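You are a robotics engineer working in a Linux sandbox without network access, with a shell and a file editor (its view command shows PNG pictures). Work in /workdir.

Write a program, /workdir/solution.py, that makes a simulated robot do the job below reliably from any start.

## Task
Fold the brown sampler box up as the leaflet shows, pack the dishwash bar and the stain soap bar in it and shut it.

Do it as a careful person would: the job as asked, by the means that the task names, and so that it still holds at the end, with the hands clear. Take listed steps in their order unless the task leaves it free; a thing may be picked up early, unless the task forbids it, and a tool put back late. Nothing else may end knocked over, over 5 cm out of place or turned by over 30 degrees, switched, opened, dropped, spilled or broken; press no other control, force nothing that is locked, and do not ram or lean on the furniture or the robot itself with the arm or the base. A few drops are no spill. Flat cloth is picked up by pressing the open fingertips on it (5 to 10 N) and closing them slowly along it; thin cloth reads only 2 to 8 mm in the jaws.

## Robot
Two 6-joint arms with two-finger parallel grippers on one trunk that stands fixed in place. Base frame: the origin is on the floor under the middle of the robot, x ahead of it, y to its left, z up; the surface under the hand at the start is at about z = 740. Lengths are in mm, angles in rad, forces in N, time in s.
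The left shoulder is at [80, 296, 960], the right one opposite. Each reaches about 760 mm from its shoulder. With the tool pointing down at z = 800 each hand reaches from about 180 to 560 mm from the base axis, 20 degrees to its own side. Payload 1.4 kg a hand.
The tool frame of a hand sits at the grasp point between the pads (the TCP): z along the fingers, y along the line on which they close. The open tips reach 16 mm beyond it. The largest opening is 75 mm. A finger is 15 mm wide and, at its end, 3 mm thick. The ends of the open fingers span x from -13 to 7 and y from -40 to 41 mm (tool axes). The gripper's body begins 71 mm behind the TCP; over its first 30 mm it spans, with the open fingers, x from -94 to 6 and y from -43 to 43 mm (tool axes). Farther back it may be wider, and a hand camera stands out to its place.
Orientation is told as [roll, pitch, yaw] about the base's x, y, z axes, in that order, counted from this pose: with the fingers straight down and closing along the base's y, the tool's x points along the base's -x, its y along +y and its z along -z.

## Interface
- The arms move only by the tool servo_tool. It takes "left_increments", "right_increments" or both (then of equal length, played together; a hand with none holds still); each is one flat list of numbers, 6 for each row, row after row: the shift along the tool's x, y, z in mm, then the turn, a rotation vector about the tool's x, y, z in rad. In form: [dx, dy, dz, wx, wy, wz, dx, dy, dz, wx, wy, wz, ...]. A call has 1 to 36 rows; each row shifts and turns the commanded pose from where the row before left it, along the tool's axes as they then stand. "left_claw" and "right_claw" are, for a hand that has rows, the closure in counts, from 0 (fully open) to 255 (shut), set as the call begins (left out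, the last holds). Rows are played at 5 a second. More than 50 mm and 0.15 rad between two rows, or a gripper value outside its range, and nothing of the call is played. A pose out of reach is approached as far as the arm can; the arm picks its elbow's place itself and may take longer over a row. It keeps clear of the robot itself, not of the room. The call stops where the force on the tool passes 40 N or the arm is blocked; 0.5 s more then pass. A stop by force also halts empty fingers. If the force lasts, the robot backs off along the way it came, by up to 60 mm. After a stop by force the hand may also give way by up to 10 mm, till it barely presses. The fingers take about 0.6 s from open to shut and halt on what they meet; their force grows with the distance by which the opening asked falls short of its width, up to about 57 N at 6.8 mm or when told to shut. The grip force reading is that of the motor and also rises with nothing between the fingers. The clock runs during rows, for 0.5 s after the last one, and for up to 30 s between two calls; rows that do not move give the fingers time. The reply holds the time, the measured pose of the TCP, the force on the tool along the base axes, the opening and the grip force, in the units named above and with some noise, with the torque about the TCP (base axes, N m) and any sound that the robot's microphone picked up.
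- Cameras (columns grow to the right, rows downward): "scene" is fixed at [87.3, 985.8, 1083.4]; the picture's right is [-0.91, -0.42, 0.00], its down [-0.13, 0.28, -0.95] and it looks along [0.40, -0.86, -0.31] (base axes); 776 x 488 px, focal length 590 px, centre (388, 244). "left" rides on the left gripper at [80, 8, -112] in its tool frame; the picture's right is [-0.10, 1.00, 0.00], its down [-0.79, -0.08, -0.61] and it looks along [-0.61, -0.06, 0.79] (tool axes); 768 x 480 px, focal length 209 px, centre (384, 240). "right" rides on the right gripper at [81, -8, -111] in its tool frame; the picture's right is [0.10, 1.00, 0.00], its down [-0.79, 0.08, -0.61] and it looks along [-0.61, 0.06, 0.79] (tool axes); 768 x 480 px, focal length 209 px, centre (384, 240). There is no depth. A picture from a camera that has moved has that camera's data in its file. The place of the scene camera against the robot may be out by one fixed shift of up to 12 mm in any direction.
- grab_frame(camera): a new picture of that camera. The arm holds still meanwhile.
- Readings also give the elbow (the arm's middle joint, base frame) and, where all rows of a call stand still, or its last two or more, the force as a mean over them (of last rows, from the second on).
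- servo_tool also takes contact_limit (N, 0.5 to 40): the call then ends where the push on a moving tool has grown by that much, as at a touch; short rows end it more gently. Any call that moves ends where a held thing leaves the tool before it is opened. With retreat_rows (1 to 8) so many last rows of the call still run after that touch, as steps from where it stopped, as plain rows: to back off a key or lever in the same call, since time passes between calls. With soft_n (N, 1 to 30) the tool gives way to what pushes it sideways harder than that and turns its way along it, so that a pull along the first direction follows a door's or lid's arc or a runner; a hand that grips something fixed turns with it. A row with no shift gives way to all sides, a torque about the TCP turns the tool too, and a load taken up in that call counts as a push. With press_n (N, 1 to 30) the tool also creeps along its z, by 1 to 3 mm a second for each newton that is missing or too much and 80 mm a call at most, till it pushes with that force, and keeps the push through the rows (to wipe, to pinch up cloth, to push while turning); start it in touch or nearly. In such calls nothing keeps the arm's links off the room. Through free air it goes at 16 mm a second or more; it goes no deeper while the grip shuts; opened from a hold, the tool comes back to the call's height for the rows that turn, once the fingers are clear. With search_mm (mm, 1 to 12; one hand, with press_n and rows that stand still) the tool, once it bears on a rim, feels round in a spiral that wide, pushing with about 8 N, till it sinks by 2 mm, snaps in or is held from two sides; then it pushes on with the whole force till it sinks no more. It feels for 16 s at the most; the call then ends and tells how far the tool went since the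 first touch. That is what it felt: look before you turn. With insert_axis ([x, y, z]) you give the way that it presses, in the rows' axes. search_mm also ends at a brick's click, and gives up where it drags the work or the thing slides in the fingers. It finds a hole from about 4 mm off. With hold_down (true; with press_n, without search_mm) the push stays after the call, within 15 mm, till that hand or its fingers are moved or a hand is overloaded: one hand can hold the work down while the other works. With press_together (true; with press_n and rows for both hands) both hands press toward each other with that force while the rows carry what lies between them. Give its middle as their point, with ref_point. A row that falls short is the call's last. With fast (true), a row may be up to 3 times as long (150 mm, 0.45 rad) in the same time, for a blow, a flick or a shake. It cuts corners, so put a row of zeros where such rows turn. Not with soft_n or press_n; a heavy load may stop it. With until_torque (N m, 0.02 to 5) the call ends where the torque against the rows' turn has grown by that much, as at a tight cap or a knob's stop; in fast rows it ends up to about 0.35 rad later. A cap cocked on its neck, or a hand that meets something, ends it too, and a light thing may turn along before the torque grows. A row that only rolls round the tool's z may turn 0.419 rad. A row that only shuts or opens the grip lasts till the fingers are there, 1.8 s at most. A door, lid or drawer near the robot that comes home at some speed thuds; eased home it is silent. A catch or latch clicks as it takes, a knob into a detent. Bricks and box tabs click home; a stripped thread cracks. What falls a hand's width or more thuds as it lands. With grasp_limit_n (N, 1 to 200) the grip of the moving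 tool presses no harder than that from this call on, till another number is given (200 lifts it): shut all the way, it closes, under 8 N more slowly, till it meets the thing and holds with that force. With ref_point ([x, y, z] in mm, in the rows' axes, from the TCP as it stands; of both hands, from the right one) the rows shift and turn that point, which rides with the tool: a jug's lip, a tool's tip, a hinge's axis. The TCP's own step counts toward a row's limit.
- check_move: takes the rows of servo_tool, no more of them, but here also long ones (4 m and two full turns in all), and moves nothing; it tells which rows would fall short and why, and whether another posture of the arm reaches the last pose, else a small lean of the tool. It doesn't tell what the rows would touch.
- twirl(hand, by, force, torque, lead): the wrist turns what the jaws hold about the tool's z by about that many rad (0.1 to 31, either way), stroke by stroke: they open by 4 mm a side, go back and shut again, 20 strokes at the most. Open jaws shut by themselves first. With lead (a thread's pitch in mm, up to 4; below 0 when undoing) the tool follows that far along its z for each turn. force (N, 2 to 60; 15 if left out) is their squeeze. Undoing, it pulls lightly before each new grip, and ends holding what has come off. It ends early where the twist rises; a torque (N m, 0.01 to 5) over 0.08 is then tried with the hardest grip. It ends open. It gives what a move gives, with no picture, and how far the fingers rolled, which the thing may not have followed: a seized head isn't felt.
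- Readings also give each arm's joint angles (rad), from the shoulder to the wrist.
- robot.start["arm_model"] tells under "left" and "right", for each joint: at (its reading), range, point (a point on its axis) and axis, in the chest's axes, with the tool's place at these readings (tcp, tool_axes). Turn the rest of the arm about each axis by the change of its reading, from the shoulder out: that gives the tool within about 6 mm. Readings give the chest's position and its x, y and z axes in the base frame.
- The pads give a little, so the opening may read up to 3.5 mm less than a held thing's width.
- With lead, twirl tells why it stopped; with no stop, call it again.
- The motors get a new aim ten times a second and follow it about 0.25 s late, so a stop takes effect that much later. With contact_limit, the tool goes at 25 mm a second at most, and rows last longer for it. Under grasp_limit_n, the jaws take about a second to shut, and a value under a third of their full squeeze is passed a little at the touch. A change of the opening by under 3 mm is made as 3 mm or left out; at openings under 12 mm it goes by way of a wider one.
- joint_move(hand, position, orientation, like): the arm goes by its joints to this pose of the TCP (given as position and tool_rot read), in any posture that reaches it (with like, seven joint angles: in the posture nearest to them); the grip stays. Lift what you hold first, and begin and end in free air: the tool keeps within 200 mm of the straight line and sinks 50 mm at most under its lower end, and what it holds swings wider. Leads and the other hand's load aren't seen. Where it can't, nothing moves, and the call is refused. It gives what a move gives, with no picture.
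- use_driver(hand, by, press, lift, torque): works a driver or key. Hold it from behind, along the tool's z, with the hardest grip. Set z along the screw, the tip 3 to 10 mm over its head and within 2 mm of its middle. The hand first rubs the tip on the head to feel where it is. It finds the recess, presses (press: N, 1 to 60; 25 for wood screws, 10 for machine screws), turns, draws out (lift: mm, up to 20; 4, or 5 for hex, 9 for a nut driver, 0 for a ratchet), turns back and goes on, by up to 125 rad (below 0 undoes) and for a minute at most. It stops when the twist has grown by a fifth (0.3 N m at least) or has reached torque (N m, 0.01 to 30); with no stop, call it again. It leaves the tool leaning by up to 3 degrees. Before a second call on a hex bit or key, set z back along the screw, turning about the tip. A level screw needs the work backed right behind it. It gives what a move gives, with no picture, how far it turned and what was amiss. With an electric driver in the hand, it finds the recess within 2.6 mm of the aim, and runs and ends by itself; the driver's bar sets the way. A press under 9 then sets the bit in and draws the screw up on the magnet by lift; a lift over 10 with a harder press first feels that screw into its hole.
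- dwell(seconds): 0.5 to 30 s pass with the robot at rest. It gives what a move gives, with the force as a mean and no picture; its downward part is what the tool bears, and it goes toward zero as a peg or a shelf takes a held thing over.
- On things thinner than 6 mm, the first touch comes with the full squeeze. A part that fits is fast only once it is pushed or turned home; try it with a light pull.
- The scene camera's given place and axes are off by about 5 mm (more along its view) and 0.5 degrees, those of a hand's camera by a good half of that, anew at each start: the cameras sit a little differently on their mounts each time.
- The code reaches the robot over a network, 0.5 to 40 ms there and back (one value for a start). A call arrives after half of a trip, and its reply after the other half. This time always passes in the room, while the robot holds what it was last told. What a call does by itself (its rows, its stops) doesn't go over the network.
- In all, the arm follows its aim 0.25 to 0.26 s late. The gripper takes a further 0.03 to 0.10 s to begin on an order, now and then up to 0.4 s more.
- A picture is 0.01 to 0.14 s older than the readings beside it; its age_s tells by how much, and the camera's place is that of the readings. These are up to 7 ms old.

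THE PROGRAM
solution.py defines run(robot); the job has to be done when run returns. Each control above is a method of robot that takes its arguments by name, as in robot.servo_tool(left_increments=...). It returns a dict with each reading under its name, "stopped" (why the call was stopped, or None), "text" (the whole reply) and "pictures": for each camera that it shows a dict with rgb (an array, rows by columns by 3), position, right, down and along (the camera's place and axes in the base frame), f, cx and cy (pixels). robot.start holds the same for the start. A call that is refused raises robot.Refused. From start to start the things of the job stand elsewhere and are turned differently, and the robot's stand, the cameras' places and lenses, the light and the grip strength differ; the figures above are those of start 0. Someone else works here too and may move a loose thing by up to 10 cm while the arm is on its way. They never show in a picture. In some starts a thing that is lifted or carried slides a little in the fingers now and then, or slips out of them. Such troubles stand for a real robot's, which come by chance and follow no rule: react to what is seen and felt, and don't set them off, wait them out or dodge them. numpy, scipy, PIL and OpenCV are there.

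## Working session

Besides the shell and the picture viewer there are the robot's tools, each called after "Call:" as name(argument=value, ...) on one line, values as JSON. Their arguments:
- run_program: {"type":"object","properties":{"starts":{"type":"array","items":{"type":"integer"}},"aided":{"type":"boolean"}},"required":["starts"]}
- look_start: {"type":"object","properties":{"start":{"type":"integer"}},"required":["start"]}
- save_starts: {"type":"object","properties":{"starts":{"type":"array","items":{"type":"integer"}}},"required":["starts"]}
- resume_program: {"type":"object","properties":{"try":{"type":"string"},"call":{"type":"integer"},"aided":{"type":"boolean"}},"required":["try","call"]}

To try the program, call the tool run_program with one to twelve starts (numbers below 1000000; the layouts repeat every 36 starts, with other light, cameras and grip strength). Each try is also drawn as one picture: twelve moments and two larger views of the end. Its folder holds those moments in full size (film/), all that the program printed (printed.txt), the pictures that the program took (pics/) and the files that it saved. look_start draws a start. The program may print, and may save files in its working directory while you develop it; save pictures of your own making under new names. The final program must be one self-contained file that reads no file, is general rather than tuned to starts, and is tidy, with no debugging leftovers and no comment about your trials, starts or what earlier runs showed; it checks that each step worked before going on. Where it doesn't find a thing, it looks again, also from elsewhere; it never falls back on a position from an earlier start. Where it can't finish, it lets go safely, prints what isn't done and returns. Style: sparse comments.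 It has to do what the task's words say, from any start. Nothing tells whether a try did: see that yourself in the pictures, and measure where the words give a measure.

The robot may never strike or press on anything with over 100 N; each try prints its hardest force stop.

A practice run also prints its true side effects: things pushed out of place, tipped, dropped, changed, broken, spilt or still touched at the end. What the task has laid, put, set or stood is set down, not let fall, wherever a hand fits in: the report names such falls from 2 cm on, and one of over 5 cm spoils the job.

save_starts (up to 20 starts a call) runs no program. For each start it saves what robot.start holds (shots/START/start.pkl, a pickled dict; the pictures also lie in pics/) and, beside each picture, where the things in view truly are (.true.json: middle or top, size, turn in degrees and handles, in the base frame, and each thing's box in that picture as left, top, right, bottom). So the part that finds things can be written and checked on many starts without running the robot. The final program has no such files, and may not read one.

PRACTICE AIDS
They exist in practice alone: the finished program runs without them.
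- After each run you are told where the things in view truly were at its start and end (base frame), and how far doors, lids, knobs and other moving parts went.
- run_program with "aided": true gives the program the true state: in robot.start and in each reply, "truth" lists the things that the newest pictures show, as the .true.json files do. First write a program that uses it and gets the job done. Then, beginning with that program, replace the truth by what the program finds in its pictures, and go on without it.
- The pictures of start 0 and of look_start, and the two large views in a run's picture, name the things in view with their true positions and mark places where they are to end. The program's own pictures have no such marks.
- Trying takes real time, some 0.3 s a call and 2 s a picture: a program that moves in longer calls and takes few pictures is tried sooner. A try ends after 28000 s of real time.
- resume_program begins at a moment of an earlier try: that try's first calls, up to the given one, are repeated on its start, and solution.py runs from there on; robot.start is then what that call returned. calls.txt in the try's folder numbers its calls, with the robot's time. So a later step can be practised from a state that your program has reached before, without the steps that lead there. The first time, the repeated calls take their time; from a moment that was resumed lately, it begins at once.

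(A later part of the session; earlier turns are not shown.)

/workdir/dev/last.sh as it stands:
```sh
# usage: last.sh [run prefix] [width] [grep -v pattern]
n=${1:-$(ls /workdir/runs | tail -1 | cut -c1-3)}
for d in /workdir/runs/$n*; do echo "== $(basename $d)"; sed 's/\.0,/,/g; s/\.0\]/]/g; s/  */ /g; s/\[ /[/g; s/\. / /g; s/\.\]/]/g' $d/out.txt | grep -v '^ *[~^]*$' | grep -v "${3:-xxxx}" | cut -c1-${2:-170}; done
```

```bash
cd /workdir; cat src/5_fold.py
```

```text
# ---------------------------------------------------------------- folding

WALL_GRIP = at([0, -78.2, 35], down())


def ear_name(su, sv):
    return f"{'right' if su > 0 else 'left'} {'back' if sv > 0 else 'front'} ear"


def front_point(u, wall, top, inner, s):
    """The point that lies s along the inner wall."""
    angles, lengths = np.cumsum([wall, top, inner]), np.array([58.2, 6.7, s])
    return np.array([u, -81.5 - lengths @ cos(angles), HALF + lengths @ sin(angles)])


def behind_lid(back, lid, s):
    """The shut fingers against the lid's outside, s from its hinge."""
    angles, lengths = np.array([back, back + lid, back + lid - 90]), np.array([58, s, 4])
    tilt = np.interp(back + lid, [40, 90, 150], [43, 31, 20])
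    return eye_pose(0, 81.5 + lengths @ cos(angles), HALF + lengths @ sin(angles), tilt=-tilt)


class Job(Bench):

    # ---- flaps in general

    def inspect(self, arm, flap):
        box = np.eye(4)
        self.look(arm, flap.tool(box, -120, self.rig.clear), flap.tool(box, 25, self.rig.clear - 20))

    def free_edge(self, flap):
        """Where the flap's edge is, outside its flat hinge and over the table, and its slope."""
        T = inv(self.B) @ panels(self.state)[NAMES.index(flap.name)]
        edge, way = apply(T, flap.hinge + flap.out * flap.length), T[:3, :3] @ flap.out
        return (edge - flap.hinge) @ flap.out, edge[2], np.degrees(np.arctan2(way[2], way @ flap.out))

    def pinch(self, arm, flap):
        """One fingertip holds the card down by the crease while the other picks at its edge."""
        B, inner, angle = self.B, -flap.outer, self.angle(flap.name)
        out, axis = B[:3, :3] @ flap.out, B[:3, :3] @ flap.axis
        above = flap.tool(B, flap.length * cos(angle) - 69, 0, -2.3, -75)
        arm.travel(up(above, 11 + flap.length * sin(angle)), 75, settle=2)
        arm.move(up(above, 1), step=6)
        arm.here()
        arm.move(arm.goal, push=-19 * Z, point=tip(inner, 30), n=2)
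        arm.stay(width=0, grip=13, hold=4)
        arm.here()
        start, finger = arm.goal, tip(inner, arm.width)
        pivot = apply(start, tip(inner, arm.width + 6))

        def rolled(deg):
            return about(pivot, rot(axis, deg)) @ start

        arm.move(rolled(8), push=-19 * Z - 2 * out, point=finger, n=2)
        arm.move([rolled(deg) for deg in (14, 20, 26, 32)], push=-19 * Z - 4 * out, point=finger, turn=.14)
        arm.move(up(rolled(20), 4), push=-Z)
        arm.move(up(rolled(16), 10), 75, n=2)
        arm.move(up(above, 50))

    def scoop(self, arm, flap):
        """Get the outer finger under the raised edge and shut the jaws while rising."""
        B, lean = self.B, flap.lean
        x, z, slope = self.free_edge(flap)
        low = max(2.5, z - 30)
        width = min(75, (z - low) / (tan(lean) + tan(slope)) / cos(lean) + 24)
        under = x - (z - low) * tan(lean) - 2
        radius = max(20, flap.length - (z - low) / cos(lean) - 4)
        arm.travel(flap.tool(B, x + 7, low + 6, -lean, width), width, settle=2)
        arm.move([flap.tool(B, along, low, -lean, width) for along in (x + 5, under)], n=2)
        arm.settle()
        arm.move(flap.tool(B, under, low, -lean, width / 2), 0, grip=20, n=2, hold=3)
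        arm.move(flap.held(B, radius, 90 - lean), 0, grip=30, n=5)
        arm.stay(width=0, hold=1)

    def clamp(self, arm, flap):
        x, z, slope = self.free_edge(flap)
        T = flap.tool(self.B, x - 20 * cos(slope), z - 20 * sin(slope), np.clip(slope - 90, -12, 12))
        arm.travel(T, 40)
        arm.stay(width=0, hold=2)
        arm.move(flap.held(self.B, flap.length - 20, np.clip(slope, 78, 102)), n=3)

    def take(self, arm, flap):
        """Get the flap between the jaws, nearly upright."""
        for _ in range(9):
            slope = self.free_edge(flap)[2]
            if self.angle(flap.name) < 15:
                self.pinch(arm, flap)
                self.expect({flap.name: (self.angle(flap.name) + 10, 12)})
            else:
                (self.scoop if slope < 60 else self.clamp)(arm, flap)
                if 1 < arm.width < 4.5:
                    return
                arm.rise(60, 50)
                self.expect({flap.name: (slope + 10, 20)})
            self.inspect(arm, flap)
        raise Failed(f'the {flap.name} could not be taken hold of')

    def check_hold(self, arm, most=4.5):
        if not 1 < arm.width < most:
            raise Failed('the box is not in the jaws')

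    def feel_hinge(self, arm, flap):
        """Stand the held flap upright; it then tells where its hinge is. Gives the grip's radius."""
        reach = apply(inv(self.B) @ arm.goal, tip()) - flap.hinge - HALF * Z
        arm.move(flap.held(self.B, np.hypot(reach @ flap.out, reach[2]), 90))
        arm.settle()
        arm.here()
        reach = apply(inv(self.B) @ arm.goal, tip()) - flap.hinge - HALF * Z
        self.expect({flap.name: (60, 20)}, self.B @ pose(reach * [1, 1, 0]))
        return reach[2]

    def bend(self, arm, flap, radius, angle, seconds=0):
        """Bend the held flap to the angle, keep it there, and come back upright."""
        arc = [flap.held(self.B, radius, a) for a in np.linspace(90, angle, int(abs(angle - 90) / 7) + 2)]
        arm.move(arc[1:])
        arm.settle()
        self.rig.dwell(seconds)
        arm.move(arc[-2::-1])
        self.check_hold(arm)

    def carry(self, arms, *way):
        """Take the box along by what the arms hold, just clear of the table."""
        frames = [self.B]
        for B in [up(B, 3) for B in (self.B, *way)] + [way[-1]]:
            frames += between(frames[-1], B, 18, .1)
        self.rig.play({arm: arm.plan([B @ inv(self.B) @ arm.goal for B in frames[1:]], n=1) for arm in arms})
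        self.expect(B=way[-1])

    # ---- leaflet step 2

    def fold_sides(self):
        self.park(self.right)
        first = self.near_side()
        second = SIDES[-first.out[0]]
        self.fold_side(first, (362, 130, 15))
        self.fold_side(second, (360, 80, 0))

    def fold_side(self, flap, then):
        """Crease a side till it stands by itself, turning the box to face the hands on the way."""
        arm, far, work = self.left, 147, (340, 125, 38)
        reverse = Flap(flap.name, flap.hinge[:2], flap.length, -V)
        for _ in range(7):
            self.inspect(arm, flap if arm.easy(flap.tool(self.B, 25, 0)) else reverse)
            rest = self.angle(flap.name)
            if 83 < rest < 90 and abs(wrap(self.state[2])) < 30:
                return
            if rest < 60 or not arm.easy(flap.held(self.B, 40, 90)):
                self.bring(flap)
            costs = [self.route(work, grip.held(np.eye(4), 40, 90))[0]
                     + 999 * (not arm.easy(grip.tool(self.B, 45, 0))) for grip in (flap, reverse)]
            grip = flap if costs[0] < costs[1] + 15 else reverse
            self.take(arm, grip)
            radius = self.feel_hinge(arm, grip)
            _, way, share = self.route(work, inv(self.B) @ arm.goal)
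            self.carry([arm], *way)
            if grip is flap and share == 1:
                if rest > 88:
                    self.bend(arm, flap, radius, 73 - .7 * (rest - 87), 3)
                else:
                    far = min(155, far + 1.5 * (87 - rest) * (rest > 70))
                    self.bend(arm, flap, radius, far, 10)
                self.expect({flap.name: (86, 8)})
                self.carry([arm], frame(*then))
            self.expect({ear_name(flap.out[0], sv): (-8, 6) for sv in (-1, 1)})
            arm.rise(55, 40)
        raise Failed(f'the {flap.name} does not stand')

    # ---- leaflet step 3

    def fold_ears(self):
        """One hand holds the side while the other folds its ear; then they change over."""
        for su, x in ((1, 360), (-1, max(375, self.edge + 100))):
            if min(self.angle(ear_name(su, sv)) for sv in (-1, 1)) > 80:
                continue
            self.park(self.left)
            self.look(self.right, eye_pose(0, -170, 120, -V), eye_pose(su * 60, -130, 100, -V))
            if su > 0 and self.angle('inner wall') < 8:
                self.touch(self.right, apply(self.B, [0, -150, 0]))
            self.hold_side(self.right, su, -1)
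            self.carry([self.right], frame(x, 70, 0))
            self.right.settle()
            self.right.bear(6)
            self.fold_ear(self.left, su, 1)
            self.hold_side(self.left, su, 1)
            self.left.bear(6)
            self.leave_side(self.right, su)
            self.fold_ear(self.right, su, -1)
            self.leave_side(self.left, su)

    def hold_side(self, arm, su, sv):
        lean = 45 * cos(self.angle(SIDES[su].name))
        arm.travel(self.B @ eye_pose(su * (86.5 + lean), sv * 38, 38, sv * V, -40 * sv), 34)
        arm.stay(width=0, hold=2)
        self.check_hold(arm)
        self.expect({SIDES[su].name: (90, 3)}, self.B @ pose(U * su * lean))

    def leave_side(self, arm, su):
        arm.here()
        T, inward = arm.goal, -su * self.B[:3, 0]
        arm.move([shift(T, inward * 13), shift(T, inward * 19)], 30, n=2)
        arm.move([shift(T, inward * 8), shift(T, inward * 8 + 65 * Z)])
        self.expect({SIDES[su].name: (88, 3)})

    def fold_ear(self, arm, su, sv):
        name, width = ear_name(su, sv), 56
        R = rot(U, -38 * sv) @ down(sv * V)
        outer, hinge = np.sign(R[0, 1] * su), np.array([su * 87.5, sv * 78.2, 0])
        corners = np.array([(x, y, -back) for back, xs, thick in ((0, (7, -8), 3), (30, (7, -32), 11.5))
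                            for x in xs for y in (0, thick)])

        def beside(finger, angle, z, clearance=-1, radius=47):
            """This finger against the ear's outer face."""
            along, face = (sv * V * cos(a) - su * U * sin(a) for a in (angle, angle - 90))
            shape = corners * [1, finger, 1] @ R.T
            depth = shape @ face
            touch = np.average(shape, 0, np.exp((depth.min() - depth) / 3))
            point = hinge + along * (radius - touch @ along) + face * (HALF + clearance - depth.min())
            return self.B @ at(point + Z * z, R, tip(finger, width))

        def sweep(finger, start, end):
            arm.move([beside(finger, a, z) for a, z in np.linspace((start, 14), (end, 30), 7)], n=1)

        for _ in range(5):
            self.look(arm, eye_pose(su * 10, sv * 170, 120, sv * V), eye_pose(su * 60, sv * 135, 100, sv * V))
            angle = self.angle(name)
            if angle > 80:
                return
            if angle < 38:
                arm.travel(beside(outer, angle, 14, 12, 30), width)
                sweep(outer, angle + 15, 103)
                arm.move([beside(outer, 75, 30), beside(outer, 50, 30, 6), beside(outer, 50, 80, 6)], n=2)
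                self.expect({name: (50, 15)})
            else:
                arm.travel(beside(-outer, angle, 14, 10), width)
                sweep(-outer, angle + 10, 140)
                arm.move(self.B @ at(hinge + [-su * 2.5, -sv * 36, 30], R), 0, n=2, hold=3)
                back = [(140, 30, 0), (115, 30, 0), (90, 30, 8), (90, 80, 8)]
                arm.move([beside(-outer, *numbers) for numbers in back], width, n=2)
                self.expect({name: (88, 15)})
        raise Failed(f'the {name} does not stay in')

    # ---- leaflet steps 4 and 5

    def front_angles(self):
        return [self.angle(name) for name in ('front wall', 'wall top', 'inner wall')]

    def look_at_front(self):
        z = self.rig.clear
        self.look(self.right, eye_pose(-20, -240, z), eye_pose(-70, -135, z))

    def fold_front(self):
        self.park(self.left)
        for _ in range(5):
            self.look_at_front()
            wall, top, inner = self.front_angles()
            if wall > 85 and top + inner > 168:
                return
            if wall < 18:
                self.take(self.right, INNER)
                self.expect({'inner wall': (70, 10)})
                self.carry([self.right], frame(max(370, self.edge + 70), 50, 0))
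                self.right.settle()
            self.look(self.left, eye_pose(-20, 200, self.rig.clear), eye_pose(-35, 70, self.rig.clear))
            self.left.press(self.B @ eye_pose(-35, 25, 3, tilt=-20), 14, 0)
            if wall < 18:
                self.raise_front()
                self.look_at_front()
            if self.angle('front wall') >= 18:
                self.roll_front()
            self.left.here()
            self.left.move([shift(self.left.goal, d) for d in ([0, 0, 0], [0, 15, 75], [0, 120, 110])])
        raise Failed('the front wall does not lock')

    def raise_front(self):
        arm, B = self.right, self.B
        self.check_hold(arm)
        grip = apply(inv(B) @ arm.true(), tip())
        radius = np.linalg.norm((grip - INNER.hinge - HALF * Z)[1:])

        def holding(wall, inner):
            return B @ eye_pose(*front_point(grip[0], wall, 0, inner, radius), tilt=90 - wall - inner)

        arm.move([holding(*angles) for angles in np.linspace((8, 70), (80, 15), 8)], hold=3)
        arm.move([holding(*angles) for angles in ((68, 22), (56, 30), (44, 36))])
        arm.rise(50, 30)
        self.expect({'front wall': (36, 12), 'inner wall': (36, 12)})

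    def roll_front(self):
        """The far finger rolls the inner wall over while the near one backs the front wall; then
        the gripper's body presses on the top till the tabs go home."""
        arm, B, u = self.right, self.B, -52
        wall, top, inner = self.front_angles()

        def rolling(wall, top, inner, tilt=42, width=54, clearance=0):
            face = -np.array([0, sin(wall + top + inner), cos(wall + top + inner)])
            point = front_point(u, wall, top, inner, 38) + face * (HALF + clearance)
            return B @ at(point, rot(U, tilt) @ down(), tip(1, width + 2))

        def astride(v, z, pitch, tilt=0):
            return B @ at([u, v, z], rot(U, tilt) @ rot(V, pitch) @ down(), tip() - 8 * U)

        arm.travel(rolling(wall, top, inner, clearance=18), 54)
        arm.move([rolling(a, top, b) for a, b in np.linspace((wall, inner), (91, inner + 12), 6)])
        arm.move([rolling(91, top, b) for b in np.linspace(inner + 12, 90 - max(0, top - 5), 5)[1:]])
        arm.settle()
        for top, inner, tilt in ((5, 108, 34), (12, 122, 24), (25, 130, 14)):
            width = (front_point(u, 90, top, inner, 38)[1] - HALF * cos(top + inner) + 83) / cos(tilt) - 1
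            arm.move(rolling(90.5, top, inner, tilt, width), width, n=3, off=arm.off)
        arm.move(astride(-74, 13, 8, 3), 20, n=4)
        arm.settle()
        arm.move(astride(-78.5, 12, 8), 0, n=3, hold=2)
        arm.move(astride(-78.5, 12, 13), 0, grip=8, push=-5 * Z, n=3)
        clicks = self.rig.clicks
        for pitch in (16, 19, 22, 25):
            if self.rig.clicks < clicks + 2:
                arm.move(astride(-78.5, 12, pitch), push=-10 * Z, n=2)
        arm.stay(width=14, n=2)
        arm.rise(70, 30)
        if self.rig.clicks > clicks:
            self.expect({'front wall': (90, 5), 'wall top': (82, 5), 'inner wall': (97, 5)})
        else:
            self.expect({'front wall': (75, 15), 'wall top': (55, 15), 'inner wall': (85, 15)})
        self.expect({ear_name(su, -1): (90, 3) for su in (-1, 1)})

    # ---- leaflet steps 6 and 7

    def fold_lid(self):
        """The right hand holds the box by its front wall while the left one works on the lid."""
        self.park(self.left)
        self.look_at_front()
        self.right.travel(self.B @ WALL_GRIP, 36)
        self.right.stay(width=0, grip=30, hold=4)
        self.check_hold(self.right, 13)
        if max(self.angle(flap.name) for flap in WINGS.values()) < 10:
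            self.raise_back()
        need = self.edge + 152
        self.fold_wing(WINGS[1], (345, 40, 4), (345, 40, 4))
        self.fold_wing(WINGS[-1], (max(380, need - 70), 35, np.interp(need, [390, 470], [-4, -18])),
                       (max(375, self.edge + 78), 35, 3))
        self.fold_lid_flap()
        self.raise_back()
        self.right.rise(60, 36)

    def place_box(self, x, y, yaw):
        self.carry([self.right], frame(x, y, yaw))
        self.right.move(self.right.goal, push=-5 * Z, n=1)
        self.check_hold(self.right, 13)

    def raise_back(self):
        """Tip the box so that a finger gets under the lid, and push the back wall upright."""
        self.place_box(360, 35, 0)
        arm, B, grip = self.left, self.B, self.right.goal
        end = 153 + max(0, 50 * cos(self.angle('lid flap')))
        arm.travel(B @ behind_lid(5, 0, end + 20), 0, settle=0)
        self.right.move(B @ about(np.array([0, -83, -2]), rot(U, 20)) @ inv(B) @ grip)
        arm.move([B @ behind_lid(back, 0, end - 28) for back in (10, 22)])
        self.right.move(grip, push=-5 * Z)
        arm.move([B @ behind_lid(back, 0, end - 28) for back in np.linspace(28, 95, 9)], hold=3)
        arm.move([B @ behind_lid(back, 0, end - 28) for back in np.linspace(85, 12, 7)])
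        arm.move([B @ behind_lid(12, 0, end + 25), up(B @ behind_lid(12, 0, end + 25), 70)])
        self.expect({'back wall': (28, 12)})
        self.look(arm, eye_pose(-40, 290, self.rig.clear), eye_pose(-40, 150, self.rig.clear))
        if self.angle('back wall') < 10:
            raise Failed('the back wall was not creased')

    def lay_lid(self):
        """Press the lid back on the table, which backs the work on its flaps."""
        if self.angle('back wall') > 6:
            hinge, spot = np.array([0, 81.5, HALF]), np.array([0, 215, 4.0])
            arc = [self.B @ eye_pose(*apply(about(hinge, rot(U, back)), spot), V)
                   for back in np.linspace(self.angle('back wall') + 10, 0, 6)]
            self.left.travel(arc[0], 30, settle=0)
            self.left.move(arc[1:], hold=10)
            self.left.move(arc[-2::-1])
            self.expect({'back wall': (3, 6)})

    def fold_wing(self, flap, place, work):
        arm = self.left
        self.lay_lid()
        for _ in range(5):
            if 91 < self.angle(flap.name) < 100:
                return
            self.place_box(*place)
            self.expect({'back wall': (self.angle('back wall'), 5)})
            self.inspect(arm, flap)
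            rest = self.angle(flap.name)
            self.take(arm, flap)
            if work != place:
                self.carry([arm, self.right], frame(*work))
            radius = self.feel_hinge(arm, flap)
            if rest > 99:
                self.bend(arm, flap, radius, 81 - .7 * (rest - 95), 3)
                arm.rise(55, 40)
            else:
                arm.move([flap.held(self.B, radius, a) for a in np.linspace(97, 130, 6)])
                self.flatten(arm, flap, 171 if rest < 75 else 178)
            self.expect({flap.name: (95, 10), 'back wall': (2, 5)})
            self.inspect(arm, flap)
        raise Failed(f'the {flap.name} does not stand')

    def flatten(self, arm, flap, last):
        """The inner finger stands on the lid while the outer one rolls the wing down on it."""
        B = self.B
        push = -8 * Z - 3 * B[:3, :3] @ flap.out

        def spanning(angle, lift=0):
            x, z = 63 + 38 * cos(angle) + HALF * sin(angle), 38 * sin(angle) - HALF * cos(angle) - HALF
            width = np.hypot(x, z)
            return flap.tool(B, -63, 3 + lift, np.degrees(np.arctan2(z, x)), -width), width

        arm.move(*spanning(130, 4), n=3)
        arm.settle()
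        for angle, finger, rows in ((145, -1, 2), (158, -1, 2), (last, 1, 4)):
            T, width = spanning(angle)
            arm.move(T, width, push=push, point=tip(finger * flap.outer, width), n=rows)
        self.rig.dwell(6)
        for angle in (145, 110, 80):
            T, width = spanning(angle)
            arm.move(T, width, push=-3 * Z, point=tip(-flap.outer, width), n=2)
        arm.move(up(arm.goal, 50))

    def fold_lid_flap(self):
        arm, flap = self.left, LID_FLAP
        self.lay_lid()
        for far in (136, 142, 146, 146):
            if self.angle(flap.name) > 72:
                return
            self.place_box(375, 35, 0)
            self.inspect(arm, flap)
            self.take(arm, flap)
            self.bend(arm, flap, self.feel_hinge(arm, flap), far, 8)
            arm.rise(55, 40)
            self.expect({flap.name: (80, 10), 'back wall': (2, 5)})
            self.inspect(arm, flap)
        raise Failed('the lid flap does not stand')

    # ---- packing and leaflet step 8

    def pack(self):
        self.park(self.left)
        for name, u in zip(BARS, (34, -34)):
            self.pack_bar(name, u)

    def pack_bar(self, name, u):
        arm = self.right
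        self.look(arm, eye_pose(0, -170, self.rig.clear, -V), eye_pose(0, -60, self.rig.clear, -V))
        for _ in range(4):
            x, y, yaw = self.seek_bar(name)
            along = np.array([cos(yaw), sin(yaw), 0])
            along *= np.sign(along[:2] @ ([x, y] - arm.points[0, :2]))
            T = at([x, y, TABLE + 3], rot(np.cross(along, Z), 12) @ down(-along))
            arm.travel(up(T, 22), 75)
            arm.move(T, off=arm.off)
            arm.stay(width=0, grip=25, hold=4)
            if 46 < arm.width < 57:
                G = self.B @ eye_pose(u, 0, 7, -V, 12)
                arm.travel(up(G, 12))
                if arm.width > 46:
                    arm.move(up(G, -2), step=6)
                    arm.move(arm.goal, 59, n=3)
                    arm.move(up(G, 100))
                    return
            arm.rise(100, 75)
        raise Failed(f'the {name} could not be packed')

    def shut(self):
        """The right hand backs the box, then tucks the flap in while the left one brings the lid down."""
        left, right = self.left, self.right
        for _ in range(4):
            self.look_at_front()
            back, lid, B = self.angle('back wall'), self.angle('lid'), self.B
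            if back + lid > 175:
                return

            def stop(v, z):
                return B @ at([0, v, z], rot(U, 35) @ down(), tip(1, 6))

            right.travel(stop(-95, 40), 0)
            right.move(stop(-85, 40), off=right.off)
            left.travel(B @ behind_lid(max(3, back - 15), lid, 200), 0, settle=0)
            way = [(max(4, back - 12), lid, 145)] + list(np.linspace((max(12, back), lid, 130), (91, lid, 130), 9))
            way += list(np.linspace((91, lid, 130), (91, 60, 115), 7)[1:])
            left.move([B @ behind_lid(*numbers) for numbers in way])
            right.move([stop(-115, 45), stop(-115, 90), stop(-105, 90)])
            right.settle()
            left.move(B @ behind_lid(91, 66, 110))
            left.settle()
            right.move(stop(-62, 88), off=right.off, step=10)
            right.settle()
            self.rig.play({left: left.plan(B @ behind_lid(91, 75, 110), n=4, off=left.off),
                           right: right.plan(stop(-66, 74), n=4, off=right.off)})
            right.move([stop(-100, 80), stop(-130, 140)])
            for lid in (82, 86, 90):
                left.move(B @ behind_lid(90, lid, 110), push=-6 * Z, hold=1)
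            left.rise(90)
            self.expect({'back wall': (89, 6), 'lid': (88, 20), 'lid flap': (88, 3)})
            self.park(left)
            self.rig.dwell(4)
        raise Failed('the lid does not stay shut')

    def let_go(self):
        for arm in (self.left, self.right):
            with suppress(Failed):
                arm.rise(100, min(75, arm.width + 25))
        for arm in (self.left, self.right):
            with suppress(Failed):
                self.park(arm)

    def attempt(self, step):
        """Every step skips what is already done, so after a mishap it can be begun again."""
        for tries_left in (2, 1, 0):
            try:
                return step()
            except Failed:
                if not tries_left:
                    raise
                self.let_go()
                self.spread[3:] = np.where(abs(self.prior[3:]) > 5, 15, self.spread[3:])

    def steps(self):
        return [(self.prepare, 'finding the blank'), (self.tidy_bars, 'finding the bars'),
                (self.fold_sides, 'the sides'), (self.fold_ears, 'the ears'),
                (self.fold_front, 'the front wall'), (self.fold_lid, 'the back wall, wings and flap'),
                (self.pack, 'packing the bars'), (self.shut, 'shutting the lid')]


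def run(robot):
    job = Job(robot)
    steps = job.steps()
    try:
        while steps:
            job.attempt(steps[0][0])
            steps.pop(0)
        print('The box is folded, packed and shut.')
    except (Failed, robot.Refused) as trouble:
        print(f'Stopped, as {trouble}. Not done: ' + ', '.join(name for _, name in steps) + '.')
    job.let_go()
```

```bash
cd /workdir; cat dev/mock.py; cat dev/try_mock.py | head -60; cat dev/dry.py | head -70
```

```text
"""Offline stand-in for the robot and the box, to design motions."""
import sys; sys.path.insert(0,'/workdir/dev')
import mujoco as mj, pickle, numpy as np, cv2
from scipy.spatial import ConvexHull
from rob import Chain,pose,rpy,R0,H,read,se3,app,Rot,PANELS,sym,mirror,flip
START=pickle.load(open('/workdir/shots/13/start.pkl','rb'))
LONG=dict(sideR='right side',sideL='left side',bearR='right back ear',bearL='left back ear',fearR='right front ear',fearL='left front ear',front='front wall',top='wall top',inner='inner wall',back='back wall',lid='lid',wingR='right lid wing',wingL='left lid wing',flap='lid flap')
LEN=dict(side=156,bear=54,fear=54,fron=173,top=170,inne=170,back=173,lid=164,wing=144,flap=159)
POLY={n:p[3] for n,p in PANELS.items()}
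EAR=[(90,78.2),(142.8,78.2),(142.8,118),(134.5,138.5),(90,138.5)]
SIDE=[(86.5,-78.2),(143,-78.2),(143,78.2),(86.5,78.2)]
POLY.update(bearR=EAR,bearL=mirror(EAR),fearR=flip(EAR),fearL=flip(mirror(EAR)),inner=sym([(82,-202.5),(84.5,-146.4)]),sideR=[(86.5,-78.2),(145,-78.2),(145,78.2),(86.5,78.2)],flap=sym([(79.5,292.6),(66.7,342.8)]))
KP=np.array([280,280,280,17,15,15.]); KD=np.array([14,14,12,.9,.7,.6]); FR=np.array([.8,1.1,.9,.17,.14,.12])
def s_(a,k=1): return ' '.join(f'{x*k:.6g}' for x in np.ravel(a))
def rod(a,b,r):
    a=np.array(a,float); b=np.array(b,float); d=(b-a)/np.linalg.norm(b-a); e=np.cross(d,[.3,.5,.8]); e/=np.linalg.norm(e); f=np.cross(d,e)
    return [c+r*(np.cos(t)*e+np.sin(t)*f) for c in (a,b) for t in np.arange(10)*np.pi/5]
def blk(x,y,z): return [(a,b,c) for a in x for b in y for c in z]
class Sim:
    class Refused(Exception): pass
    def __init__(s,box=(400,100,0),sets={},bars=((325,-253,169),(450,-267,138)),seed=None,edge=215,mu=.7,k=.09,muc=.45,arms=None):
        rg=np.random.default_rng(seed or 0); nz=0 if seed is None else 1; s.rg=rg; s.nz=nz
        s.ch={h:Chain(START,h) for h in H}; s.mesh=[]; A=[]
        def G(V,name,col,ex=''):
            V=np.array(V,float); s.mesh.append((V,ConvexHull(V),col,name)); A.append(f'<mesh name="{name}" vertex="{s_(V,1e-3)}"/>')
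            return f'<geom name="{name}" type="mesh" mesh="{name}" {ex}/>'
        mu*=1+nz*rg.uniform(-.12,.12); k*=1+nz*rg.uniform(-.15,.15); W=''; act=''; eq=''
        s.mesh.append((np.array(blk((edge,900),(-600,900),(720,740)),float),ConvexHull(blk((edge,900),(-600,900),(720,740))),(150,180,165),None))
        W+=f'<geom name="table" type="box" pos="{(edge+1200)/2e3} 0 .69" size="{(1200-edge)/2e3} 1.5 .05" friction=".45" conaffinity="15" contype="0"/>'
        W+='<body name="plat">'+G(blk((-200,140),(-420,420),(820,850)),'platform',(70,70,80),'contype="0" conaffinity="4"')+'</body>'
        for ih,h in enumerate(H):
            c=s.ch[h]; ct=f'contype="{1+ih}" conaffinity="{2-ih+4}" friction="{mu}" density="500"'; col=((90,90,130),(130,90,90))[ih]
            off=nz*rg.normal(0,1,3)*[1.2,1.2,.8]; prev=-off; x=''
            for i in range(6):
                x+=f'<body name="{h}{i}" pos="{s_(c.pt[i]-prev,1e-3)}" gravcomp="1"><joint name="{h}{i}" axis="{s_(c.ax[i])}" armature="{.05 if i<3 else .004}" damping="{KD[i]}" frictionloss="{FR[i]*(1+nz*rg.uniform(-.25,.25))}" solreffriction=".004 1" solimpfriction=".999 .9999 .001"/>'
                x+=G(rod([0,0,0],c.pt[i+1]-c.pt[i],(30,32,27,28,27)[i]),f'{h}_link{i}',col,ct if i>1 else 'contype="0" conaffinity="0" density="500"') if i<5 else '<inertial pos="0 0 0" mass=".05" diaginertia="1e-5 1e-5 1e-5"/>'
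                prev=c.pt[i]; act+=f'<position name="{h}{i}" joint="{h}{i}" kp="{KP[i]}"/>'
            Rt=c.T0[:3,:3]@Rot.from_rotvec(nz*rg.normal(0,.008,3)).as_matrix()
            x+=f'<body name="{h}" pos="{s_(c.T0[:3,3]-prev,1e-3)}" quat="{s_(np.roll(Rot.from_matrix(Rt).as_quat(),1))}" gravcomp="1">'
            for a in np.eye(3): x+=f'<joint type="slide" axis="{s_(a)}" stiffness="7000" damping="120"/>'
            x+=G(blk((-88,0),(-48,48),(-81,-62)),h+'_plate',col,ct)+G(rod([-45,0,-80],[-45,0,-175],29),h+'_motor',col,ct)+G(blk((-16,98),(-12,12),(-132,-108)),h+'_cam',col,ct)
            for g,sg in (('p',1),('m',-1)):
                x+=f'<body name="{h}{g}" gravcomp="1"><joint name="{h}{g}" type="slide" axis="0 {sg} 0" armature=".5" damping="20" range="0 .0376" solreflimit=".004 1"/>'
                for j,lv in enumerate((((16,-8,3),(-32,-46,16.5)),((-32,-46,16.5),(-52,-82,22)),((-52,-94,23),(-60,-94,23)))):
                    x+=G([(a,sg*b,z) for z,x0,t in lv for a in (x0,7) for b in (0.02,t)],f'{h}_{g}{j}',tuple(np.array(col)*.75),ct)
                x+='</body>'; act+=f'<motor name="{h}{g}" joint="{h}{g}"/>'
            eq+=f'<joint joint1="{h}p" joint2="{h}m" solref=".004 1" solimp=".99 .999 .001"/>'
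            W+=x+'</body>'*7
        def panel(n):
            par,piv,ax,_=PANELS[n]; x=f'<body name="{n}">'
            if par is None: x=f'<body name="base" pos="{box[0]/1e3} {box[1]/1e3} .7415" euler="0 0 {np.radians(box[2])}"><freejoint name="base"/>'
            else: x+=f'<joint name="{n}" pos="{s_([*piv,0],1e-3)}" axis="{s_([*ax,0])}" armature="2e-5" damping=".002" frictionloss="{.11*k*LEN[n[:4]]/170}" solreffriction=".004 1" solimpfriction=".999 .9999 .001" stiffness=".5" range="-3 3.05" solreflimit=".004 1"/>'
            x+=G([(u,v,z) for u,v in POLY[n] for z in (-1.5,1.5)],n,(205,165,120),f'density="200" contype="4" conaffinity="7" friction="{muc}"')
            return x+''.join(panel(m) for m in PANELS if PANELS[m][0]==n)+'</body>'
        W+=panel('base')
        for i,b in enumerate(bars):
            W+=f'<body name="bar{i}" pos="{b[0]/1e3} {b[1]/1e3} .749" euler="0 0 {np.radians(b[2])}"><freejoint/>'+G(blk((-44,44),(-26,26),(-9,9)),f'bar{i}',((60,160,70),(60,110,200))[i],'density="1100" contype="4" conaffinity="7" friction=".45"')+'</body>'
        s.m=m=mj.MjModel.from_xml_string(f'<mujoco><compiler angle="radian"/><option timestep=".002" integrator="implicitfast" cone="elliptic" impratio="20" iterations="40" noslip_iterations="2" tolerance="1e-6"/><default><geom solref=".005 1" solimp=".99 .998 .001"/></default><asset>{"".join(A)}</asset><worldbody>{W}</worldbody><equality>{eq}</equality><actuator>{act}</actuator><contact><exclude body1="front" body2="inner"/></contact></mujoco>')
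        s.d=d=mj.MjData(m); ad=lambda n:m.joint(n).qposadr[0]
        s.qa={h:[ad(f'{h}{i}') for i in range(6)] for h in H}; s.ga={h:ad(h+'p') for h in H}; s.ca={h:m.actuator(h+'0').id for h in H}
        s.locked=sets.get('top',0)==90; s.at=np.radians([90,90]); s.ha=np.array([ad(n) for n in LONG]); s.set=np.radians([sets.get(n,0.) for n in LONG]); d.qpos[s.ha]=s.set; s.hj=[m.joint(n).id for n in LONG]; s.My=k*np.array([LEN[n[:4]] for n in LONG])/170; s.kap=np.full(len(LONG),.53); s.hi=np.where(s.set>.03,s.set/.555+.1,0); s.lo=np.where(s.set<-.03,s.set/.555-.1,0); s.crease()
        s.qc={h:s.ch[h].at.copy() for h in H}
        for h,T in (arms or {}).items(): s.qc[h]=s.ch[h].ik(T,s.qc[h],n=200)[0]
        for h in H: d.qpos[s.qa[h]]=s.qc[h]-s.ch[h].at; d.qpos[[ad(h+'p'),ad(h+'m')]]=.0375
        s.cmd={h:s.ch[h].fk(s.qc[h]) for h in H}; s.w={h:75. for h in H}; s.wt=dict(s.w); s.lim={h:57. for h in H}; s.gf={h:0 for h in H}
        s.film=[]; s.hits={}; s.rec=None; s.t_rec=0; s.sound=None
        s.run(.2); s.start=s.reply(None); s.start.update({k:START[k] for k in ('arm_model','chest position','chest axes')})
    def crease(s):
        th=s.d.qpos[s.ha]; y=np.radians(10); new=th>s.hi+.002
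        s.kap=np.where(new,np.maximum(.48,s.kap-(th-s.hi)*.3),np.where(th>s.hi-.1,s.kap+(.58-s.kap)*.001,s.kap)); s.hi=np.maximum(s.hi,th); s.lo=np.minimum(s.lo,th)
        rest=np.where(s.hi>-s.lo,s.kap*np.maximum(s.hi-y,0),.55*np.minimum(s.lo+y,0)); s.m.qpos_spring[s.ha]=rest
        s.m.jnt_stiffness[s.hj]=s.My/np.maximum(y,np.maximum(s.hi,-s.lo)-abs(rest))
        if s.locked: s.m.qpos_spring[s.ha[6]]=np.pi/2; s.m.qpos_spring[s.ha[7:9]]=s.at; s.m.jnt_stiffness[s.hj[6:9]]=40; s.m.dof_armature[s.m.jnt_dofadr[s.hj[6:9]]]=1e-3; s.m.dof_damping[s.m.jnt_dofadr[s.hj[6:9]]]=.3
        elif abs(np.degrees(th[6])-90)<7 and np.degrees(th[6:9].sum())>265: s.locked=True; s.sound='click'; s.at=np.radians([90,90])
    def q(s,h): return s.d.qpos[s.qa[h]]+s.ch[h].at
    def wrench(s,h):
        J=s.ch[h].fk(s.q(h),True)[1].copy(); J[:3]/=1000
        v=s.d.qvel[s.m.joint(h+'0').dofadr[0]+np.arange(6)]
        return -np.linalg.solve(J@J.T+1e-5*np.eye(6),J@(KP*(s.qc[h]-s.q(h))-KD*v))
    def run(s,T,to=None):
        d=s.d; n=max(1,round(T/.02)); q0=dict(s.qc)
        for i in range(n):
            for h in H:
                if to and h in to: s.qc[h]=q0[h]+(to[h]-q0[h])*(i+1)/n
                d.ctrl[s.ca[h]:s.ca[h]+6]=s.qc[h]-s.ch[h].at
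            for j in range(5):
                for h in H:
                    w=d.qpos[s.ga[h]]*2e3; sp=.5 if s.lim[h]>56 else .3
                    s.w[h]=np.clip(s.w[h]+np.clip((s.wt[h] or -7)-s.w[h],-sp,sp),w-s.lim[h]/8.4,w+6.8)
                    s.gf[h]=8.4*(w-s.w[h]); d.ctrl[s.ca[h]+6:s.ca[h]+8]=-s.gf[h]
                mj.mj_step(s.m,d,2)
                s.crease()
            if i%3==0:
                f=np.zeros(6)
                for k in range(d.ncon):
                    a,b=sorted(s.m.geom(int(g)).name for g in d.contact.geom[k])
                    if '_' in a+b and a[:6]!=b[:6]:
                        mj.mj_contactForce(s.m,d,k,f); s.hits[a,b]=max(s.hits.get((a,b),0),f[0])
            if s.rec and d.time>=s.t_rec: s.snap(f'{d.time:.1f}'); s.t_rec=d.time+s.rec
    def touched(s,thr=.5):
        t=' '.join(f"{a.replace('left_','L').replace('right_','R')}/{b.replace('left_','L').replace('right_','R')}:{f:.0f}" for (a,b),f in s.hits.items() if f>thr); s.hits={}; return t
    def gap(s):
        g={h:[i for i in range(s.m.ngeom) if s.m.geom(i).name.startswith(h+'_')] for h in H}
        return min(mj.mj_geomDistance(s.m,s.d,a,b,.08,None) for a in g['left'] for b in g['right'])*1e3
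    def body(s,n): b=s.d.body(n); return pose(b.xpos*1e3,b.xmat.reshape(3,3))
    def angles(s): return dict(zip(LONG,np.degrees(s.d.qpos[s.ha])))
    def reply(s,stop,text=''):
        r=dict(stopped=stop,text=text,time_s=s.d.time,pictures={},sound=s.sound); s.sound=None
        for h in H:
            T=s.ch[h].fk(s.q(h)); w=s.wrench(h)
            r.update({h+'_position':list(T[:3,3]),h+'_tool_rot':list(Rot.from_matrix(T[:3,:3]@R0).as_euler('xyz')),h+'_force':list(w[:3]),h+'_torque':list(w[3:]),h+'_gripper_width':round(s.d.qpos[s.ga[h]]*2e3,1),h+'_grip_force':max(0,s.gf[h]),h+'_joint angles':list(np.insert(s.q(h),2,0))})
        B=s.body('base'); r['truth']=[dict(name='brown sampler box',centre=B[:3,3].round().tolist(),yaw=round(float(np.degrees(np.arctan2(B[1,0],B[0,0]))),1),tilt=round(np.degrees(np.arccos(min(1,B[2,2])))))]+[dict(name='brown sampler box '+LONG[n],now=a) for n,a in s.angles().items()]
        for i,n in enumerate(('dishwash bar','stain soap bar')):
            B=s.body(f'bar{i}'); r['truth'].append(dict(name=n,centre=B[:3,3].round().tolist(),yaw=round(float(np.degrees(np.arctan2(B[1,0],B[0,0]))),1),tilt=round(np.degrees(np.arccos(min(1,B[2,2]))))))
        return r
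    def servo_tool(s,**k):
        rw={h:np.reshape(k[h+'_increments'],(-1,6)) for h in H if h+'_increments' in k}; stop=None; text=''
        for h in rw:
            assert len(rw[h])<=36 and np.linalg.norm(rw[h][:,:3],axis=1).max()<=50 and np.linalg.norm(rw[h][:,3:],axis=1).max()<=.15
            if h+'_claw' in k: s.wt[h]=75*(1-k[h+'_claw']/255)
            if 'grasp_limit_n' in k: s.lim[h]=min(57,k['grasp_limit_n'])
        for i in range(len(rw[h])):
            to={}
            for h in rw:
                s.cmd[h]=s.cmd[h]@se3(rw[h][i]); to[h],e=s.ch[h].ik(s.cmd[h],s.qc[h])
                if e>2: text=f'{h} short by {e:.0f} {to[h].round(2)}'
            s.run(.2,to)
            if any(np.linalg.norm(s.wrench(h)[:3])>40 for h in rw):
                stop='force limit'
                for h in H: s.qc[h]=s.q(h); s.cmd[h]=s.ch[h].fk(s.qc[h])
            if stop or text: break
        s.run(.3); s.mingap=min(getattr(s,'mingap',99),s.gap())
        if text:
            for h in rw: s.cmd[h]=s.ch[h].fk(s.q(h))
        return s.reply(stop,text)
    def dwell(s,seconds): s.run(min(seconds,.5)); return s.reply(None)
    def grab_frame(s,camera): r=s.reply(None); r['pictures']={camera:None}; return r
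    def snap(s,tag=''): s.film.append((tag,s.d.xpos.copy(),s.d.xmat.copy()))
    def draw(s,fr,az,el,c,span,n):
        tag,xp,xm=fr; a,e=np.radians([az,el]); f=-np.array([np.cos(a)*np.cos(e),np.sin(a)*np.cos(e),np.sin(e)]); r=np.array([-np.sin(a),np.cos(a),0]); M=np.array([r,np.cross(f,r),f])
        hh=int(n*.8); im=np.full((hh,n,3),245,'u1'); zb=np.full((hh,n),1e9); idb=np.zeros((hh,n),int); k=0
        for V,hull,col,name in s.mesh:
            R=np.eye(3); t=0
            if name: b=s.m.geom(name).bodyid[0]; R=xm[b].reshape(3,3); t=xp[b]*1e3
            P=(V@R.T+t-c)@M.T*(n/span)+[n/2,hh*.68,0]; N=hull.equations[:,:3]@R.T@M.T; k+=1
            for tri,nn in zip(hull.simplices,N):
                if nn[2]>-1e-3: continue
                p=P[tri]; x0,y0=np.clip(p[:,:2].min(0).astype(int),0,[n,hh]); x1,y1=np.clip(p[:,:2].max(0).astype(int)+2,0,[n,hh])
                if x1<=x0 or y1<=y0: continue
                mk=np.zeros((y1-y0,x1-x0),'u1'); cv2.fillConvexPoly(mk,((p[:,:2]-[x0,y0])*16).astype('i4'),1,shift=4)
                Y,X=np.mgrid[y0:y1,x0:x1]; z=np.clip(p[0,2]-((X-p[0,0])*nn[0]+(Y-p[0,1])*nn[1])/nn[2],p[:,2].min(),p[:,2].max()); mk=(mk>0)&(z<zb[y0:y1,x0:x1])
                zb[y0:y1,x0:x1][mk]=z[mk]; idb[y0:y1,x0:x1][mk]=k; im[y0:y1,x0:x1][mk]=np.clip(np.array(col)*(.8+.4*(nn@[-.4,-.7,-.5])),0,255)
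        ed=(idb!=np.roll(idb,1,0))|(idb!=np.roll(idb,1,1)); im[ed]=im[ed]*.55; cv2.putText(im,tag,(3,13),0,.45,(200,0,0),1); return im
    def sheet(s,views=((0,25),),c=None,span=420,n=300,cols=4,pick=None,path='/workdir/dev/v.png'):
        fs=s.film if pick is None else [s.film[int(i)] for i in np.linspace(0,len(s.film)-1,pick)]; b=s.m.body('base').id
        ims=[s.draw(f,az,el,f[1][b]*1e3+(0 if c is None else np.array(c)@f[2][b].reshape(3,3).T),span,n) for f in fs for az,el in views]
        ims+=[ims[0]*0]*(-len(ims)%cols); cv2.imwrite(path,np.vstack([np.hstack(ims[i:i+cols]) for i in range(0,len(ims),cols)])[...,::-1])
import os; os.environ['OMP_NUM_THREADS']='1'
import sys,runpy; sys.path.insert(0,'/workdir/dev')
from ops2 import *
S,R=mock(**eval('dict('+sys.argv[1]+')'))
runpy.run_path('/workdir/solution.py')['main'](R); print(S.touched(),S.mingap); S.film and S.sheet(**eval("dict("+(sys.argv[2:]+["views=((0,0),),c=[0,-60,20],span=330"])[0]+")"))
import sys,pickle,traceback,json,glob; sys.path.insert(0,'/workdir/dev')
import prog; from prog import *
np.set_printoptions(precision=1,suppress=True,linewidth=200)
def stack(): return [f.name for f in traceback.extract_stack() if f.filename.endswith('prog.py') and f.name not in('play','move','travel','settle','stay')]
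class Fake:
    def __init__(s):
        s.start=pickle.load(open('/workdir/shots/13/start.pkl','rb')); s.r=dict(s.start); s.t=0; s.n=0; s.pics=0; s.seen=set()
    def servo_tool(s,**k):
        r=dict(s.r); r['stopped']=None; r['text']=''; s.n+=1; n=0
        for arm in (s.job.left,s.job.right):
            h=arm.name
            if h+'_increments' not in k: continue
            rows=np.reshape(k[h+'_increments'],(-1,6)); n=len(rows); assert n<=36 and np.linalg.norm(rows[:,:3],axis=1).max()<50 and np.linalg.norm(rows[:,3:],axis=1).max()<.15
            q=arm.solve(arm.command,arm.qlast); T=arm.chain(q)[0]
            j=np.zeros(7); j[JOINTS]=q; r[h+'_joint angles']=j; r[h+'_position']=T[:3,3]; r[h+'_tool_rot']=Rotation.from_matrix(T[:3,:3]@down().T).as_euler('xyz')
            if h+'_claw' in k:
                st=stack(); w=75*(1-k[h+'_claw']/255)
                r[h+'_gripper_width']=w or (60 if 'pinch' in st else 51.7 if 'pack_bar' in st else 8.8 if st[-1]=='fold_lid' else 2.2)
            if 'roll_front' in stack(): r['text']='click'
        s.t+=n*.2+.5; s.r=r; return r
    def dwell(s,seconds): s.t+=seconds; return s.r
oldplan=Arm.plan
def plan(self,goals,**k):
    q=self.joints(self.goal,self.q)
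    for T in goals if isinstance(goals,list) else [goals]:
        for P in between(self.goal,T,60,.3): q=self.joints(P,q)
        e=gap(self.true(q),T); e=np.linalg.norm(e*np.repeat([1,200],3))
        key='>'.join(stack()[-3:])
        if (e>2 or T[0,3]<228) and key not in self.rig.robot.seen: self.rig.robot.seen.add(key); print('  unreach',self.name,key,T[:3,3],round(e),q)
    self.qlast=q
    return oldplan(self,goals,**k)
Arm.plan=plan
class Dry(Job):
    def look(s,arm,*poses):
        B=s.B
        for T in poses: s.snap(arm,B@T)
        s.spread=STEADY.copy(); s.believe(s.prior.copy())
    def seek_bar(s,name): return np.array([400,-280,30.])
    def touch(s,arm,p): Job.touch(s,arm,p); arm.sag=0
prog.View=lambda *a:None
def picture(s,arm): s.robot.pics+=1
Rig.picture=picture
for x,y,yaw,edge in eval(sys.argv[1]):
    f=Fake(); job=f.job=Dry(f); job.edge=edge; job.room=np.maximum(0,edge+425-GRID[...,0]); job.believe(np.r_[x,y,yaw,np.zeros(14)]); print(x,y,yaw,edge)
    try:
        job.park(job.right); job.bring(job.near_side()); print(' at',job.state[:3])
        for n in 'fold_sides fold_ears fold_front fold_lid pack shut let_go'.split()[:int(sys.argv[2])]:
            getattr(job,n)(); print(' ',n,f't{f.t:.0f} n{f.n} p{f.pics}',job.state[:3],end=';')
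    except Failed as e: print('FAILED',e,job.state)
    print()
```

```bash
cd /workdir; sh dev/last.sh 044 150 | head -120
```

```text
== 044_start4
L0 c69 t104 fold_side q0.99 [398 255 142] e[0.5 -0.5 0 ] 
L1 c84 t125 take q0.99 [397 257 141] e[-0.3 0.9 -0.4] RS11(-0)
L2 c99 t148 take q0.99 [397 254 141] e[-0.6 1.2 -0.5] RS18(+0)
L3 c113 t163 take q0.99 [420 235 140] e[0.1 -0.6 -0.2] RS19(+1)
L4 c127 t178 take q0.99 [442 216 138] e[-0.2 -0.1 -0.1] RS19(+1)
L5 c141 t194 take q0.99 [465 197 136] e[-0.5 -0.4 -0.1] RS19(+0)
L6 c155 t210 take q0.99 [487 177 133] e[0.2 0.8 -0.5] RS19(+1)
L7 c169 t227 take q0.99 [508 156 132] e[-0.8 0.3 0.1] RS19(+1)
L8 c183 t242 take q0.99 [529 135 133] e[-0.4 0.9 -0 ] RS19(+1)
 felt r38 w3.9 [8.8 -0.3]
L9 c205 t282 fold_side q0.97 [366 126 17] e[0.8 -3 -0.1] RS84(-0) RB-1(+0) RF-1(+1)
L10 c209 t285 fold_side q0.98 [366 129 17] e[1 -0.2 0.2] 
L11 c220 t299 bring q0.99 [419 132 17] e[0 -1.6 -0.3] 
L12 c231 t311 bring q0.99 [428 134 18] e[0.2 -0.6 -0.1] 
L13 c246 t333 take q0.99 [428 134 18] e[-0.1 -1.4 -0.2] LS13(+2)
L14 c261 t356 take q0.99 [432 137 18] e[0.3 -2.1 0.2] LS21(+1)
 felt r39 w2.0 [-8.5 5 ]
L15 c283 t393 fold_side q0.98 [353 84 4] e[-1.8 -0.1 -0.2] LS88(+1) LB-13(+1) LF-13(+2)
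MARK fold_sides c283 t393 pics32 real195 cpu7
L16 c288 t403 fold_ears q0.97 [354 84 4] e[-1.2 -0.6 0.1] 
sag r 2.9
L17 c303 t426 fold_ear q0.98 [360 70 1] e[1.8 -2 0.2] RW0(-6)
L18 c311 t437 fold_ear q0.99 [357 70 1] e[-0.2 -1.9 0.2] RB49(-1)
L19 c320 t449 fold_ear q0.98 [356 69 1] e[-1.9 -2.1 0.1] RB91(-3)
L20 c330 t461 fold_ear q0.96 [357 71 1] e[-1.7 -0.3 -0 ] 
L21 c338 t472 fold_ear q0.96 [358 70 1] e[-0.8 -1.1 -0.3] RF47(-1)
L22 c347 t484 fold_ear q0.97 [359 71 1] e[-1.3 -0.4 0.1] RF91(-3)
L23 c354 t494 fold_ears q0.97 [348 73 0] e[-0.1 1.9 0.4] 
L24 c364 t506 fold_ear q0.99 [380 65 0] e[-0.7 -2.4 -0.2] 
L25 c372 t517 fold_ear q0.99 [385 65 -1] e[-0.3 -0.8 -0.4] LB48(-1)
L26 c381 t530 fold_ear q0.99 [385 62 -1] e[0.1 -1.8 -0.1] LB91(-2)
L27 c391 t542 fold_ear q0.95 [387 62 -1] e[-0.4 -0.8 -0.2] 
L28 c399 t552 fold_ear q0.94 [390 64 -1] e[-1 0 -0.6] LF47(-1)
L29 c408 t565 fold_ear q0.94 [391 67 0] e[-0.9 -0.6 -0.5] LF91(-3)
MARK fold_ears c410 t568 pics60 real353 cpu13
L30 c415 t577 fold_front q0.98 [398 67 0] e[1.2 -0.6 -0.5] 
L31 c430 t599 take q0.99 [398 64 1] e[1.7 -0.4 -0 ] RF91(-6) IN-0(+2)
L32 c445 t621 take q0.98 [397 70 0] e[0.7 0.5 0.4] IN5(+1)
L33 c459 t642 take q0.98 [397 76 -1] e[1 -0.5 -0.5] IN9(+2)
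 STOP 467 row 4 (right hand): F at 40 N (the reading take>pinch:1048
FAILED an arm was held up fold_front:1252>take:1080>pinch:1048
L34 c478 t670 fold_front q0.98 [397 77 -1] e[0.6 -0.6 -0.8] RS85(+0) LS88(-1) RB90(+0) LB90(-1) RF91(-1) LF90(-2) IN12(+1)
 F r [2 -6 29] take>pinch:1047
L35 c493 t693 take q0.98 [396 82 -1] e[0.9 0.2 -0.2] IN15(+3)
L36 c507 t708 fold_front q0.99 [372 67 0] e[1.4 0.2 0 ] TOP10(-11) IN60(+9)
L37 c519 t722 fold_front q0.98 [370 65 -1] e[0.1 -0.8 -0.6] FW35(+0) IN34(+2)
 slip fold_front>roll_front:1302
 heard: click, click fold_front>roll_front:1309
L38 c543 t753 fold_front q0.98 [377 66 2] e[0.6 1 -0.4] RF90(+11) LF90(+7) FW90(+0) TOP82(+2) IN98(+2)
MARK fold_front c543 t753 pics78 real485 cpu18
L39 c548 t758 fold_lid q0.98 [374 65 2] e[-1.4 0.3 -0.3] RF90(+7)
L40 c564 t786 raise_back q0.98 [363 32 0] e[2.9 -2.1 0.4] TOP81(-13) BK29(+1)
L41 c573 t801 fold_wing q0.99 [347 39 3] e[-1 -0.3 -0.3] BK3(+1)
L42 c588 t822 take q0.98 [347 38 3] e[0.6 -1.3 -0.5] RW15(+2)
L43 c602 t839 take q0.98 [340 38 5] e[-0.6 -0.6 -0.3] RW24(+2)
 felt r22 w3.8 [3.3 2.1]
L44 c627 t872 fold_wing q0.97 [335 37 5] e[-3.5 -1.4 -0.3] BK1(-1) RW98(-1)
L45 c633 t878 fold_wing q0.98 [381 32 -9] e[-0.8 -2.8 -0.7] BK1(+1)
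L46 c648 t899 take q0.98 [383 35 -9] e[0 -0.5 0 ] LW15(+1)
L47 c663 t922 take q0.98 [385 34 -10] e[-0.6 -1.4 -0 ] LW24(+3)
 felt r27 w3.4 [-1.5 3.1]
L48 c689 t956 fold_wing q0.97 [379 34 3] e[1.7 -0.7 -0.2] BK1(-0) LW93(-1)
L49 c695 t964 fold_lid_flap q0.99 [374 35 1] e[1.1 -1 0.3] TOP79(-8)
L50 c710 t985 take q0.99 [373 33 1] e[0.4 -2.1 0.2] TOP78(-8) FL18(-1)
 felt r32 w2.9 [2.6 1.7]
L51 c730 t1016 fold_lid_flap q0.99 [372 35 1] e[0 -1.8 -0.4] TOP78(-7) BK0(-0) FL80(-2)
L52 c743 t1037 raise_back q0.98 [362 30 -1] e[1 -2.1 -0.3] TOP78(-11) BK88(-57)
MARK fold_lid c745 t1040 pics106 real750 cpu24
L53 c750 t1048 pack_bar q0.92 [366 33 -1] e[5 1 -0.9] LS89(-6) FW90(+7) TOP77(+5) BK31(+51) LW93(+7)
bar dish [356 -324 54] err [2.7 -2.2 -1.8] c 754
L54 c767 t1077 pack_bar q0.92 [359 32 -1] e[-2 -0.3 -0.4] RF90(+9) TOP77(+5) BK31(+57) RW98(+8)
bar stai [496 -308 86] err [1.6 -0.6 -0.8] c 773
MARK pack c782 t1106 pics115 real786 cpu27
L55 c786 t1112 shut q0.75 [357 90 1] e[-3.6 57.9 0.9] TOP77(+5) BK31(+49) RW98(+8) LW93(-7) FL80(+13)
L56 c809 t1147 shut q0.96 [359 28 -1] e[-2.1 -2.7 -0.4] TOP76(+6) BK88(+3) LID93(-5)
MARK shut c809 t1147 pics119 real810 cpu28
END RS90 LS90 RB90 LB90 RF90 LF90 FW90 TOP76 IN103 BK88 LID93 RW98 LW93 FL87
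MARK end c815 t1156 pics119 real813 cpu28
```

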